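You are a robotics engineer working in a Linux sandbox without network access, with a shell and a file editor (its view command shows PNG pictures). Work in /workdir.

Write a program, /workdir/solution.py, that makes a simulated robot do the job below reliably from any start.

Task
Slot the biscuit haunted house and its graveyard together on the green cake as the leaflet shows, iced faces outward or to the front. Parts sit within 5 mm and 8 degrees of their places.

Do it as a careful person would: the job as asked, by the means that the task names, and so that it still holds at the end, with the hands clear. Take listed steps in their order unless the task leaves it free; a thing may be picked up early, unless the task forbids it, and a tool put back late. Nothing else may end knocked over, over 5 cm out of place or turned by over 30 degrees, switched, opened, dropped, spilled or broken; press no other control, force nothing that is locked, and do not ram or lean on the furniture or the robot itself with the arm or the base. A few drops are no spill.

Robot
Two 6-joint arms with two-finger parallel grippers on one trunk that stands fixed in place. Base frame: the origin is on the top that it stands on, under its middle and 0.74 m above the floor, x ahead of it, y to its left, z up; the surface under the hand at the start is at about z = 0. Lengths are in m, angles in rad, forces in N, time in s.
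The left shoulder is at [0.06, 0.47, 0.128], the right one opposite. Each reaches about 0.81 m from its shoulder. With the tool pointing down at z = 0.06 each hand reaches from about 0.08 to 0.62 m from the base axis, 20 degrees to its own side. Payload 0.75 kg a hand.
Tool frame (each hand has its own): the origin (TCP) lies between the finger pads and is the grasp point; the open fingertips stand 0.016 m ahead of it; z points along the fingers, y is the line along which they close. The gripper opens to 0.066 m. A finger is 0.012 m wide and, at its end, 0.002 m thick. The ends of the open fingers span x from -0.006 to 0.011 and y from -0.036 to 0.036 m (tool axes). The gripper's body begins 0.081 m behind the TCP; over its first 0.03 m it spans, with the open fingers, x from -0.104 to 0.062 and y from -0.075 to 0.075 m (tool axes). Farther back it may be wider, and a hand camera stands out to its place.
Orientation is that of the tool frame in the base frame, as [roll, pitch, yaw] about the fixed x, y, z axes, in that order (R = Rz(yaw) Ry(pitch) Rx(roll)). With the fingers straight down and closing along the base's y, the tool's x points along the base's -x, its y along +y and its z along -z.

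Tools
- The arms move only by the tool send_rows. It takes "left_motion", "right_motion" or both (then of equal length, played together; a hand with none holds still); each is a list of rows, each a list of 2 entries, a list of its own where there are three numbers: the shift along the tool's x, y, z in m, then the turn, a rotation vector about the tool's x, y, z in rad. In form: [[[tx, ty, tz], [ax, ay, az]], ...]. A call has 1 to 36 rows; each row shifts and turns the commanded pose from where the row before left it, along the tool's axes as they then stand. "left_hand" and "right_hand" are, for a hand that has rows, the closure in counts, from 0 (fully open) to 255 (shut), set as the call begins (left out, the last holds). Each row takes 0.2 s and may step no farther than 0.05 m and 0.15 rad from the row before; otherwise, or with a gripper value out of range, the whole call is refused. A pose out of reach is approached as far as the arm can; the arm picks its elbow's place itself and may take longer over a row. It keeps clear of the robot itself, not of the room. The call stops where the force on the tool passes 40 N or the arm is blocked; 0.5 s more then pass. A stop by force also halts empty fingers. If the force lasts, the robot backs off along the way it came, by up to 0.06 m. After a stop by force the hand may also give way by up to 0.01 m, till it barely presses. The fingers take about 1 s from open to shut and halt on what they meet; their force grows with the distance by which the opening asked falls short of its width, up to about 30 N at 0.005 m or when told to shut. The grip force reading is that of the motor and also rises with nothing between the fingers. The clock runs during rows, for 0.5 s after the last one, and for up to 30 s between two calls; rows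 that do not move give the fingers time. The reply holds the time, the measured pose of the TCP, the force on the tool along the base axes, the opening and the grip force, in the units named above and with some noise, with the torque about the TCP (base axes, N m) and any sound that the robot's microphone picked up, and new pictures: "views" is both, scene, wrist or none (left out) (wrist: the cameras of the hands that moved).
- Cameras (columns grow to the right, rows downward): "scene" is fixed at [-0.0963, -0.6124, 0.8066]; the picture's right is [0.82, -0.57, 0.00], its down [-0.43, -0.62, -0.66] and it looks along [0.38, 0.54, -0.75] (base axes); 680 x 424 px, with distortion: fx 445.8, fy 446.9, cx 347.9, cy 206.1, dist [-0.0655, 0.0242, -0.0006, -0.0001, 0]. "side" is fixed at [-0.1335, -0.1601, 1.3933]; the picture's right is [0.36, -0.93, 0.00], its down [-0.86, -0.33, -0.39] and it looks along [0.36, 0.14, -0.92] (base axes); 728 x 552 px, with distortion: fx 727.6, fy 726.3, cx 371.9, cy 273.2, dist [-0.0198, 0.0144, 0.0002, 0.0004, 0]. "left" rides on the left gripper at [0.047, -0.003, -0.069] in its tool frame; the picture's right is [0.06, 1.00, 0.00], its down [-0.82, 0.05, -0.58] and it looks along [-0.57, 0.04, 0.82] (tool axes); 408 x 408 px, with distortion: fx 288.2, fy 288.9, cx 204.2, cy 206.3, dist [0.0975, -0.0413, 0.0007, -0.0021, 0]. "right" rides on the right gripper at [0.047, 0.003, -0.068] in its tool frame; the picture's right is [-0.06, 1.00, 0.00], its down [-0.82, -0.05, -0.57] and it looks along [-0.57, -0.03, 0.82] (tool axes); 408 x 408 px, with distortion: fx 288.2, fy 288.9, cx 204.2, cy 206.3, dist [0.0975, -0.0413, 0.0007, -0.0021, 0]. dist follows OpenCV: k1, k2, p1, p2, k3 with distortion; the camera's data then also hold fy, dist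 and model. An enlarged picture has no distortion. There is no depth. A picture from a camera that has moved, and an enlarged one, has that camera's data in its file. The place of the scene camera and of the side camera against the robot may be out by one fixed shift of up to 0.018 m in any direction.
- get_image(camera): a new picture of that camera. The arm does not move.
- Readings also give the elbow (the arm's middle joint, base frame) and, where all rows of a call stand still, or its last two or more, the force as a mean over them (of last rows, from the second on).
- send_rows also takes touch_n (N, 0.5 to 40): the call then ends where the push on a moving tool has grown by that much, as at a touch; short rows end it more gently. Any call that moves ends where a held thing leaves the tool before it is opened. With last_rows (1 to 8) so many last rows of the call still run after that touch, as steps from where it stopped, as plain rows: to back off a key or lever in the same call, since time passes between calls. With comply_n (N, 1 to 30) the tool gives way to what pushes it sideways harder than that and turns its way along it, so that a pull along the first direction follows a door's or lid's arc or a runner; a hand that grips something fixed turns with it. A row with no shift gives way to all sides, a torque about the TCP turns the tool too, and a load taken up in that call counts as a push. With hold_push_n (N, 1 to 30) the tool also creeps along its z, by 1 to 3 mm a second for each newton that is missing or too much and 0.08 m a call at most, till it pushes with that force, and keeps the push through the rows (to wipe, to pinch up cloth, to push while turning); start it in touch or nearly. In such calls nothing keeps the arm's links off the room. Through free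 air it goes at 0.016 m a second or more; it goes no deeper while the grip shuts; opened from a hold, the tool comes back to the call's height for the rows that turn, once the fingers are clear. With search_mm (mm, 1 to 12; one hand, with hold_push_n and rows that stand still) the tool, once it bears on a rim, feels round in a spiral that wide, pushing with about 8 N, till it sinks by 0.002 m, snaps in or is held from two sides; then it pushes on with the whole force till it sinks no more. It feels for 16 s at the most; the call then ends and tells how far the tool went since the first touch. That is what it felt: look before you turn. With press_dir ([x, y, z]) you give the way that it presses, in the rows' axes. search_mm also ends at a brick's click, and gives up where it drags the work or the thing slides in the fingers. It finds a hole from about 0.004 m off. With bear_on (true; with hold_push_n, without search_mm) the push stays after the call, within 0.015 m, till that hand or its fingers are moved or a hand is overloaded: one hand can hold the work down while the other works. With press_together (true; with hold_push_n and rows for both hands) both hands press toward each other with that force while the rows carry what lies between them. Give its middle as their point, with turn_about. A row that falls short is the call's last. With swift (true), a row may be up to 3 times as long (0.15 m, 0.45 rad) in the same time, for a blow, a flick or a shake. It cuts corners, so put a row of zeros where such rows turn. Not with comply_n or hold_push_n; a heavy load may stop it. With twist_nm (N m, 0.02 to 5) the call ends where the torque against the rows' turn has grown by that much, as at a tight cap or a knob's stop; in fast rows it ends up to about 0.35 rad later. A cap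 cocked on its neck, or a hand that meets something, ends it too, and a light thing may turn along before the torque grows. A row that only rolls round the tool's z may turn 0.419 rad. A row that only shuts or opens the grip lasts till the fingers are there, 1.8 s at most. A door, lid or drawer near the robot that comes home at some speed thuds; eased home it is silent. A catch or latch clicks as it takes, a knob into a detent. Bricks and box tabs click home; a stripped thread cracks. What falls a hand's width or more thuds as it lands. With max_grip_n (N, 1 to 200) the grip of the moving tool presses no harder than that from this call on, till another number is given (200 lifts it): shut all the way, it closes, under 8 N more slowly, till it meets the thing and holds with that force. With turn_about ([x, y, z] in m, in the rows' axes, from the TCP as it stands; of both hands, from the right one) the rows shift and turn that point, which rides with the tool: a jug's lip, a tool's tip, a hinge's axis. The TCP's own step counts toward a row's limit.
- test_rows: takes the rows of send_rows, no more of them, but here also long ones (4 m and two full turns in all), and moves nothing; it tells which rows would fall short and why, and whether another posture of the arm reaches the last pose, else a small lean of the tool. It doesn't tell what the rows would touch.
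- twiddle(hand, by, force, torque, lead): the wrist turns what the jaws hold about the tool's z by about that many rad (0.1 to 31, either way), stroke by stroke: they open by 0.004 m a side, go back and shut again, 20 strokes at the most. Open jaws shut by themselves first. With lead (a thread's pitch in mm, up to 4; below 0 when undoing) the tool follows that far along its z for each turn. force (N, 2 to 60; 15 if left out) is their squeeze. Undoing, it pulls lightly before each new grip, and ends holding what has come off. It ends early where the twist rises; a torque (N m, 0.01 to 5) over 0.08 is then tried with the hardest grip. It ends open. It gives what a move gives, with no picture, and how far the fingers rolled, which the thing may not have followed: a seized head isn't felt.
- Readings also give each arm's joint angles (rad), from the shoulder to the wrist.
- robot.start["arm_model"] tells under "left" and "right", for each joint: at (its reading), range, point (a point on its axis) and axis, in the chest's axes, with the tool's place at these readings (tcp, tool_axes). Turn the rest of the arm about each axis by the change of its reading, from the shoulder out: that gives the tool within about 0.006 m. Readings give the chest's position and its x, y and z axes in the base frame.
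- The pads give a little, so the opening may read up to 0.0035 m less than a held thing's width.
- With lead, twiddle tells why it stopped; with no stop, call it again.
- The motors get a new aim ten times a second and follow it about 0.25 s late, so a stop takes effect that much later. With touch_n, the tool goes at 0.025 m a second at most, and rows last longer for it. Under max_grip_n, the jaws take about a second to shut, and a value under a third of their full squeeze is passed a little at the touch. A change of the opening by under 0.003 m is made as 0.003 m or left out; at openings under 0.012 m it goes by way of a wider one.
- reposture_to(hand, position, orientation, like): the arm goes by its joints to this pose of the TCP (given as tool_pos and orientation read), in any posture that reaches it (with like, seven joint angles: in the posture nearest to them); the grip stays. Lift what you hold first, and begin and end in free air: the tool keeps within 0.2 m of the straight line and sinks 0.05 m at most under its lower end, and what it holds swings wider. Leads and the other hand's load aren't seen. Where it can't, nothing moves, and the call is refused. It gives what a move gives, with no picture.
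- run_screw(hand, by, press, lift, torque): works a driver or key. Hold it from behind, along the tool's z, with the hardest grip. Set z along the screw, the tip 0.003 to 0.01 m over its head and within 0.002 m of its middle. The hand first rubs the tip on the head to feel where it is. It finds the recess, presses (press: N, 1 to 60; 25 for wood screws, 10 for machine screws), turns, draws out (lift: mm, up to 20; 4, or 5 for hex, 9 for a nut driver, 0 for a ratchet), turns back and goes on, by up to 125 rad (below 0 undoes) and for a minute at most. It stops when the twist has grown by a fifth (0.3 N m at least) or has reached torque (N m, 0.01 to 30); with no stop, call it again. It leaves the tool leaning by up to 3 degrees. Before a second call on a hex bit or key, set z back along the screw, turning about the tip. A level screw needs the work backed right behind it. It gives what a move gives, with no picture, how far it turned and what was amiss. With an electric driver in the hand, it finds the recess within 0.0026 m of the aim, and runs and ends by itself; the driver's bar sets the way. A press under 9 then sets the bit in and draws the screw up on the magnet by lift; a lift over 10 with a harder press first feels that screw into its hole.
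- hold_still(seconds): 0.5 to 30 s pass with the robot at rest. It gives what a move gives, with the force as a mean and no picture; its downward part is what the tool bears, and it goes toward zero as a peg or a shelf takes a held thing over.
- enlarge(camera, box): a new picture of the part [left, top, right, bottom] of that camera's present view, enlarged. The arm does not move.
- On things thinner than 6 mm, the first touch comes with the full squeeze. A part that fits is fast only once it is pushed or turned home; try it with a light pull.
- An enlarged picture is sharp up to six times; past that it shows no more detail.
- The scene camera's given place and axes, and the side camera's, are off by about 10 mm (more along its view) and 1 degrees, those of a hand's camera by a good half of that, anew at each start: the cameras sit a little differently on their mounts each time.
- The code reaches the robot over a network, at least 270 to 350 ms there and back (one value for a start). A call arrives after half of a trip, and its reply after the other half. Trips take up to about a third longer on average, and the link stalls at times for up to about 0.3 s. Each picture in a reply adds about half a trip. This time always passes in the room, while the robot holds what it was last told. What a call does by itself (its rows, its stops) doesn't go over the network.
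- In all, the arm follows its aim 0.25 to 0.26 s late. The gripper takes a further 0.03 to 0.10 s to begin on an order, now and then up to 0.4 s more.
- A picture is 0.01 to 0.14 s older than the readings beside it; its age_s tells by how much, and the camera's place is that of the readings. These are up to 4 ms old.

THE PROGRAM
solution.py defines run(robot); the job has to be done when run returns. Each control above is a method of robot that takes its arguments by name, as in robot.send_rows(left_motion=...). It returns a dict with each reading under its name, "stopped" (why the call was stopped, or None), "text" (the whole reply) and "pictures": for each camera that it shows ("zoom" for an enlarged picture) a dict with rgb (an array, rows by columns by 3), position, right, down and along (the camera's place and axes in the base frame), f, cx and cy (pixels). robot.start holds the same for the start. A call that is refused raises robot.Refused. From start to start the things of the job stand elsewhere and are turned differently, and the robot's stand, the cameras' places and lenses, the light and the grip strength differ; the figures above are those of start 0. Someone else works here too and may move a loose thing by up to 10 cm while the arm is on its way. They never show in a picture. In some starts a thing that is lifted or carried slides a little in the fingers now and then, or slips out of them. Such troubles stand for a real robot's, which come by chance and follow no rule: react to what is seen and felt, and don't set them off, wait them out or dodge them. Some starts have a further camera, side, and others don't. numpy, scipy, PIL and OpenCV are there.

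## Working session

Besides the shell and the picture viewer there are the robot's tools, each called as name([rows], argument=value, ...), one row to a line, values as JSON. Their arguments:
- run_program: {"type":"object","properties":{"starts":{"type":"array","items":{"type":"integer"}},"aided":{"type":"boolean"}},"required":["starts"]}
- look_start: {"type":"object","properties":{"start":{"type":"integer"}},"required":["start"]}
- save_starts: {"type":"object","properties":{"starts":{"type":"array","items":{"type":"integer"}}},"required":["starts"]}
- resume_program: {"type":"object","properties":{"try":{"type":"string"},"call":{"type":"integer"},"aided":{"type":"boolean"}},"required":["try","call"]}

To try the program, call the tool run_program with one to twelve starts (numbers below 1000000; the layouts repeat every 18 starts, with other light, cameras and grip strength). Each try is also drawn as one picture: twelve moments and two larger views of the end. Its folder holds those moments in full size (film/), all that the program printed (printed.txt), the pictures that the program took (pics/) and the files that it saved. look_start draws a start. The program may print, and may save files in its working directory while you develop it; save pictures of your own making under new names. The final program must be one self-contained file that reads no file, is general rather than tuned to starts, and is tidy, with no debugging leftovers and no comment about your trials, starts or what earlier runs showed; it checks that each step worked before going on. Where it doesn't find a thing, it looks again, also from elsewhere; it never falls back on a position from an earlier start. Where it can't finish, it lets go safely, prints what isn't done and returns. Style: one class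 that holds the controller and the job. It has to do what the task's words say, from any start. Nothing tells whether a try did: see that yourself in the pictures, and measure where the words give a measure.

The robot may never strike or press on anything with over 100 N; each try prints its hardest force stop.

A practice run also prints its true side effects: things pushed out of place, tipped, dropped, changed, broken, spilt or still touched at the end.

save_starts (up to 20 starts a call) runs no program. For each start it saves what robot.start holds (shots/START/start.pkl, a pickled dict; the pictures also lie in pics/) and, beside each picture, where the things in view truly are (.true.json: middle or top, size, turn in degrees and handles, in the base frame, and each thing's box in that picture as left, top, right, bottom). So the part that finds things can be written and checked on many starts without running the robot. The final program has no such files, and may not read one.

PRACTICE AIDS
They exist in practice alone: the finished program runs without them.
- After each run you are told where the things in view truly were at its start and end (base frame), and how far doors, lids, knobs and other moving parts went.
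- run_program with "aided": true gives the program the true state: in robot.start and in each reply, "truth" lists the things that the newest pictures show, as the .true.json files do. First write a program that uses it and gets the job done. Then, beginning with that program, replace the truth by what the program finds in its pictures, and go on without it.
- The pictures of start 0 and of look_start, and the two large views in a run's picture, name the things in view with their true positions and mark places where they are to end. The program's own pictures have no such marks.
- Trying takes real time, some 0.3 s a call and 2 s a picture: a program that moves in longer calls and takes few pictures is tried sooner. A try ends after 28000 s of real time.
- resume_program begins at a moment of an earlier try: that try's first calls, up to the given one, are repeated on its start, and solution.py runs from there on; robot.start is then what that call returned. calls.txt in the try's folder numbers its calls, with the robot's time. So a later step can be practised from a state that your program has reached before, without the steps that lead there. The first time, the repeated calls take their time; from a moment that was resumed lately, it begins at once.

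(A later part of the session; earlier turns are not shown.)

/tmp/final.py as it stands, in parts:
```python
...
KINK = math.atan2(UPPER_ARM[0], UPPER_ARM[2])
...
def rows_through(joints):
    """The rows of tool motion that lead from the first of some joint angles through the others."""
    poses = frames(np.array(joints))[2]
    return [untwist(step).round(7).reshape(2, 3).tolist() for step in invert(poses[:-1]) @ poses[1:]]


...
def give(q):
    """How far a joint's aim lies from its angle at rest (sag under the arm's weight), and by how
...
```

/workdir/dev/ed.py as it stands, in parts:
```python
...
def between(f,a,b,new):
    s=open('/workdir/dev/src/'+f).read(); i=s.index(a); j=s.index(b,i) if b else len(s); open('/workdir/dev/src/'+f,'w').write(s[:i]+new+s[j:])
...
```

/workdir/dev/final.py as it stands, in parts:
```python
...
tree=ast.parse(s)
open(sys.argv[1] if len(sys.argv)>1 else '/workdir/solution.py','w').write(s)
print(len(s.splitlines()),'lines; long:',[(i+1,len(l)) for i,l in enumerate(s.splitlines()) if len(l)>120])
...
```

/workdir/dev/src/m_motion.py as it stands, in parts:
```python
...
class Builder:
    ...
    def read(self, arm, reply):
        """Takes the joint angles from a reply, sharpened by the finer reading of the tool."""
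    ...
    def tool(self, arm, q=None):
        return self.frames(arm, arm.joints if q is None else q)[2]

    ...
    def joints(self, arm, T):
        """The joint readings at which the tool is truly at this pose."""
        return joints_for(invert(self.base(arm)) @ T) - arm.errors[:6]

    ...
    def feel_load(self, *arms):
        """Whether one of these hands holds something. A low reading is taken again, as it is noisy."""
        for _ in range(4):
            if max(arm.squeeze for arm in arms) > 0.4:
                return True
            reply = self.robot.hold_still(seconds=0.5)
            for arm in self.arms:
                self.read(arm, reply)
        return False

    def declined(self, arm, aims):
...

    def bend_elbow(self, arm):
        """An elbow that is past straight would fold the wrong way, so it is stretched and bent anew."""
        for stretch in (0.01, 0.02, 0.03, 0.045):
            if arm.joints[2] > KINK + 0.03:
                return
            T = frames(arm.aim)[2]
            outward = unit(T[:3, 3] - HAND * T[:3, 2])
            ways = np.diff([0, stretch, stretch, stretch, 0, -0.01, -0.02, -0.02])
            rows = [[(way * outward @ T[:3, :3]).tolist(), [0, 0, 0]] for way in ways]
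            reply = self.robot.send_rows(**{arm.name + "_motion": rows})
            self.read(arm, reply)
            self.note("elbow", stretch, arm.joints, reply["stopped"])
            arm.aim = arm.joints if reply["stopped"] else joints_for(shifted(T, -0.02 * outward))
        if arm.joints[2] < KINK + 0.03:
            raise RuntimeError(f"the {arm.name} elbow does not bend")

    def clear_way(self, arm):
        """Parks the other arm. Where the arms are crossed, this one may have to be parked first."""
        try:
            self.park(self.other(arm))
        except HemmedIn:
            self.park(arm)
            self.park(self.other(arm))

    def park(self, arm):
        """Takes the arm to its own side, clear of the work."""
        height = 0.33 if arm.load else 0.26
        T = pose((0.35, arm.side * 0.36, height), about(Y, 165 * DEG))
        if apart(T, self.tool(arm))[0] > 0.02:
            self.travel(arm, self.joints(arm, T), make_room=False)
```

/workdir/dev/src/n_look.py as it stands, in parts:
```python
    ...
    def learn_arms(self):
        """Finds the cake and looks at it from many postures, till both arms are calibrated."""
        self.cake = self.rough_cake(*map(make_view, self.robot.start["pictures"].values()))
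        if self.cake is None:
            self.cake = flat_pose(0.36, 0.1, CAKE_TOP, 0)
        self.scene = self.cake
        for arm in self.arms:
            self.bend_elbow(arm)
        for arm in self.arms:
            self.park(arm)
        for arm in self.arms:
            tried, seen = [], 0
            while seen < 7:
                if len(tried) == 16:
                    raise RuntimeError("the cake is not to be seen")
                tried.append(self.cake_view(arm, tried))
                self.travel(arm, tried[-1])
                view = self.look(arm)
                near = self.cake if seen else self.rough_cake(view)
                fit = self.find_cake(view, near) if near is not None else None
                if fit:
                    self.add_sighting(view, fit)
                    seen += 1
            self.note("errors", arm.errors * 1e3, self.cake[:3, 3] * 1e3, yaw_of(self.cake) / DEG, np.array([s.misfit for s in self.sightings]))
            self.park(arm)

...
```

```bash
cd /workdir/dev; cat > e64.py <<'EOF'
from ed import *
between('m_motion.py','    def bend_elbow','    def clear_way','''    def bend_elbow(self, arm):
        """A straight elbow would fold the wrong way as the hand rises; swinging the hand in bends it."""
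        for _ in range(3):
            if arm.joints[2] > KINK + 0.05:
                return
            aims = arm.aim + np.outer([0, 0.5, 1, 1, 1, 1, 1, 1], (0, 0, 0, 0, 0.2, 0))
            aims += np.outer([0, 0, 0, 0.3, 0.6, 1, 1, 1], (0, -0.25, 0.45, 0, -0.2, 0))
            reply = self.robot.send_rows(**{arm.name + "_motion": rows_through(aims)})
            self.read(arm, reply)
            arm.aim = arm.joints + give(arm.joints)[0]
        if arm.joints[2] < KINK + 0.05:
            raise RuntimeError(f"the {arm.name} elbow does not bend")

''')
EOF
PYTHONPATH=. python e64.py; python final.py; cd ..; cp solution.py /tmp/final_083.py
python - <<'EOF'
s=open('/workdir/solution.py').read()
i=s.index('    def bend_elbow'); j=s.index('    def clear_way')
plain=s[:i]+s[j:]
plain=plain.replace('''        for arm in self.arms:
            self.bend_elbow(arm)
''','')
assert 'bend_elbow' not in plain
open('/tmp/final_084_plain.py','w').write(plain)
a='''            self.read(arm, reply)
            arm.aim = arm.joints + give(arm.joints)[0]
'''
assert s.count(a)==1
s=s.replace(a,a+'''            print(reply["right_joint angles"], reply["right_tool_pos"], reply["stopped"], aims[-1].round(2), "out of reach" in reply["text"])
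''')
a='''            self.bend_elbow(arm)
        for arm in self.arms:
            self.park(arm)
'''
assert a in s
s=s.replace(a,a+'''        if self.robot.start["right_joint angles"][3] < 0.17:
            print(self.right.joints.round(2), self.tool(self.right)[:3, 3], self.right.aim.round(2))
            raise RuntimeError("short test over")
''')
open('/workdir/solution.py','w').write(s)
EOF
```

```text
2043 lines; long: []
```

run_program(starts=[936013])

```text
start 936013: the program ran to its end; ended at 14 s after 5 calls; force stops 0; side effects: none; picture: runs/083_start936013/film.png
truly, at the start (base frame, m): gingerbread house front middle [0.435, 0.523, 0.078], turned -83.0 degrees; gingerbread side wall middle [0.278, 0.566, 0.047], turned -83.0 degrees; gingerbread side wall middle [0.294, 0.443, 0.047], turned -83.0 degrees; split tree biscuit middle [0.353, 0.573, 0.057], turned -83.0 degrees; pointed tree biscuit middle [0.368, 0.454, 0.055], turned -83.0 degrees; ghost biscuit middle [0.228, 0.405, 0.041], turned -83.0 degrees; gravestone biscuit middle [0.205, 0.591, 0.035], turned -83.0 degrees; gravestone biscuit middle [0.212, 0.53, 0.035], turned -83.0 degrees; gravestone biscuit middle [0.22, 0.468, 0.035], turned -83.0 degrees; plain gingerbread gable middle [0.45, -0.17, 0.078], turned -90.0 degrees; bat biscuit middle [0.285, -0.17, 0.041], turned -90.0 degrees; roof biscuit middle [0.34, -0.17, 0.053], turned -90.0 degrees; roof biscuit middle [0.395, -0.17, 0.053], turned -90.0 degrees; sugar pumpkin middle [0.332, -0.349, 0.023], turned -36.0 degrees; fence biscuit middle [0.23, -0.085, 0.032], turned -90.0 degrees; fence biscuit middle [0.23, -0.178, 0.032], turned -90.0 degrees
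truly, at the end (base frame, m): gingerbread house front middle [0.435, 0.523, 0.078], turned -83.0 degrees; gingerbread side wall middle [0.278, 0.566, 0.047], turned -83.0 degrees; gingerbread side wall middle [0.294, 0.443, 0.047], turned -83.0 degrees; split tree biscuit middle [0.353, 0.573, 0.057], turned -83.0 degrees; pointed tree biscuit middle [0.368, 0.454, 0.055], turned -83.0 degrees; ghost biscuit middle [0.228, 0.405, 0.041], turned -83.0 degrees; gravestone biscuit middle [0.205, 0.591, 0.035], turned -83.0 degrees; gravestone biscuit middle [0.212, 0.53, 0.035], turned -83.0 degrees; gravestone biscuit middle [0.22, 0.468, 0.035], turned -83.0 degrees; plain gingerbread gable middle [0.45, -0.17, 0.078], turned -90.0 degrees; bat biscuit middle [0.285, -0.17, 0.041], turned -90.0 degrees; roof biscuit middle [0.34, -0.17, 0.053], turned -90.0 degrees; roof biscuit middle [0.395, -0.17, 0.053], turned -90.0 degrees; sugar pumpkin middle [0.332, -0.349, 0.023], turned -36.0 degrees; fence biscuit middle [0.23, -0.085, 0.032], turned -90.0 degrees; fence biscuit middle [0.23, -0.178, 0.032], turned -90.0 degrees
[1.124, 0.714, 0.0, 0.623, 0.002, 2.093, 1.122] [0.2656, -0.04, 0.1942] None [1.12 0.67 0.61 0.   2.09 1.12] False
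[ 0.4  -0.33  1.82 -0.07  1.38  0.41] [ 0.35072476 -0.3618193   0.26254152] [ 0.41 -0.33  1.82 -0.09  1.39  0.42]
preparing: short test over
[ 0.4  -0.33  1.82 -0.07  1.38  0.41] [ 0.35072476 -0.3618193   0.26254152] [ 0.41 -0.33  1.82 -0.09  1.39  0.42]
[ 0.4  -0.33  1.82 -0.07  1.38  0.41] [ 0.35072476 -0.3618193   0.26254152] [ 0.41 -0.33  1.82 -0.09  1.39  0.42]
cannot begin: short test over
Not in place: house front, split tree, pointed tree, side wall, side wall, gravestone, gravestone, gravestone, ghost, plain gable, roof, roof, bat, fence, fence, pumpkin
```

```bash
cd /workdir; cp /tmp/final_084_plain.py solution.py; diff /tmp/final_078.py solution.py
```

```text
1849a1850,1851
>         if not part.shape.round and length((part.last - goal)[:2, 3]) > 0.06:
>             raise RuntimeError("it has come to lie away from its place")
```

run_program(starts=[936013])

```text
start 936013: the program ran to its end; ended at 2525 s after 1167 calls; force stops 0; side effects: none; picture: runs/084_start936013/film.png
truly, at the start (base frame, m): gingerbread house front middle [0.435, 0.523, 0.078], turned -83.0 degrees; gingerbread side wall middle [0.278, 0.566, 0.047], turned -83.0 degrees; gingerbread side wall middle [0.294, 0.443, 0.047], turned -83.0 degrees; split tree biscuit middle [0.353, 0.573, 0.057], turned -83.0 degrees; pointed tree biscuit middle [0.368, 0.454, 0.055], turned -83.0 degrees; ghost biscuit middle [0.228, 0.405, 0.041], turned -83.0 degrees; gravestone biscuit middle [0.205, 0.591, 0.035], turned -83.0 degrees; gravestone biscuit middle [0.212, 0.53, 0.035], turned -83.0 degrees; gravestone biscuit middle [0.22, 0.468, 0.035], turned -83.0 degrees; plain gingerbread gable middle [0.45, -0.17, 0.078], turned -90.0 degrees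; bat biscuit middle [0.285, -0.17, 0.041], turned -90.0 degrees; roof biscuit middle [0.34, -0.17, 0.053], turned -90.0 degrees; roof biscuit middle [0.395, -0.17, 0.053], turned -90.0 degrees; sugar pumpkin middle [0.332, -0.349, 0.023], turned -36.0 degrees; fence biscuit middle [0.23, -0.085, 0.032], turned -90.0 degrees; fence biscuit middle [0.23, -0.178, 0.032], turned -90.0 degrees
truly, at the end (base frame, m): gingerbread house front middle [0.329, 0.195, 0.078], turned -90.0 degrees; gingerbread side wall middle [0.38, 0.147, 0.047], turned 0.0 degrees; gingerbread side wall middle [0.38, 0.243, 0.047], turned -180.0 degrees; split tree biscuit middle [0.392, 0.05, 0.057], turned -90.0 degrees; pointed tree biscuit middle [0.392, 0.05, 0.071], turned 0.0 degrees; ghost biscuit middle [0.288, 0.25, 0.041], turned -90.0 degrees; gravestone biscuit middle [0.258, 0.055, 0.035], turned -90.0 degrees; gravestone biscuit middle [0.31, 0.028, 0.035], turned -90.0 degrees; gravestone biscuit middle [0.31, 0.088, 0.035], turned -90.0 degrees; plain gingerbread gable middle [0.43, 0.195, 0.078], turned -90.0 degrees; bat biscuit middle [0.379, 0.195, 0.161], turned 0.0 degrees; roof biscuit middle [0.379, 0.155, 0.116], turned 0.0 degrees; roof biscuit middle [0.379, 0.234, 0.116], turned -180.0 degrees; sugar pumpkin middle [0.286, 0.146, 0.029], turned 60.0 degrees; fence biscuit middle [0.246, 0.132, 0.032], turned -90.0 degrees; fence biscuit middle [0.246, 0.258, 0.032], turned -90.0 degrees
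preparing: the right arm stopped: stopped in row 36 (right hand): the arm was blocked; the commanded pose is now the measured one
The house and its graveyard are built.
```

```bash
cd /workdir; cmp solution.py /tmp/final_084_plain.py && echo "solution.py is the version last run"
```

```text
solution.py is the version last run
```

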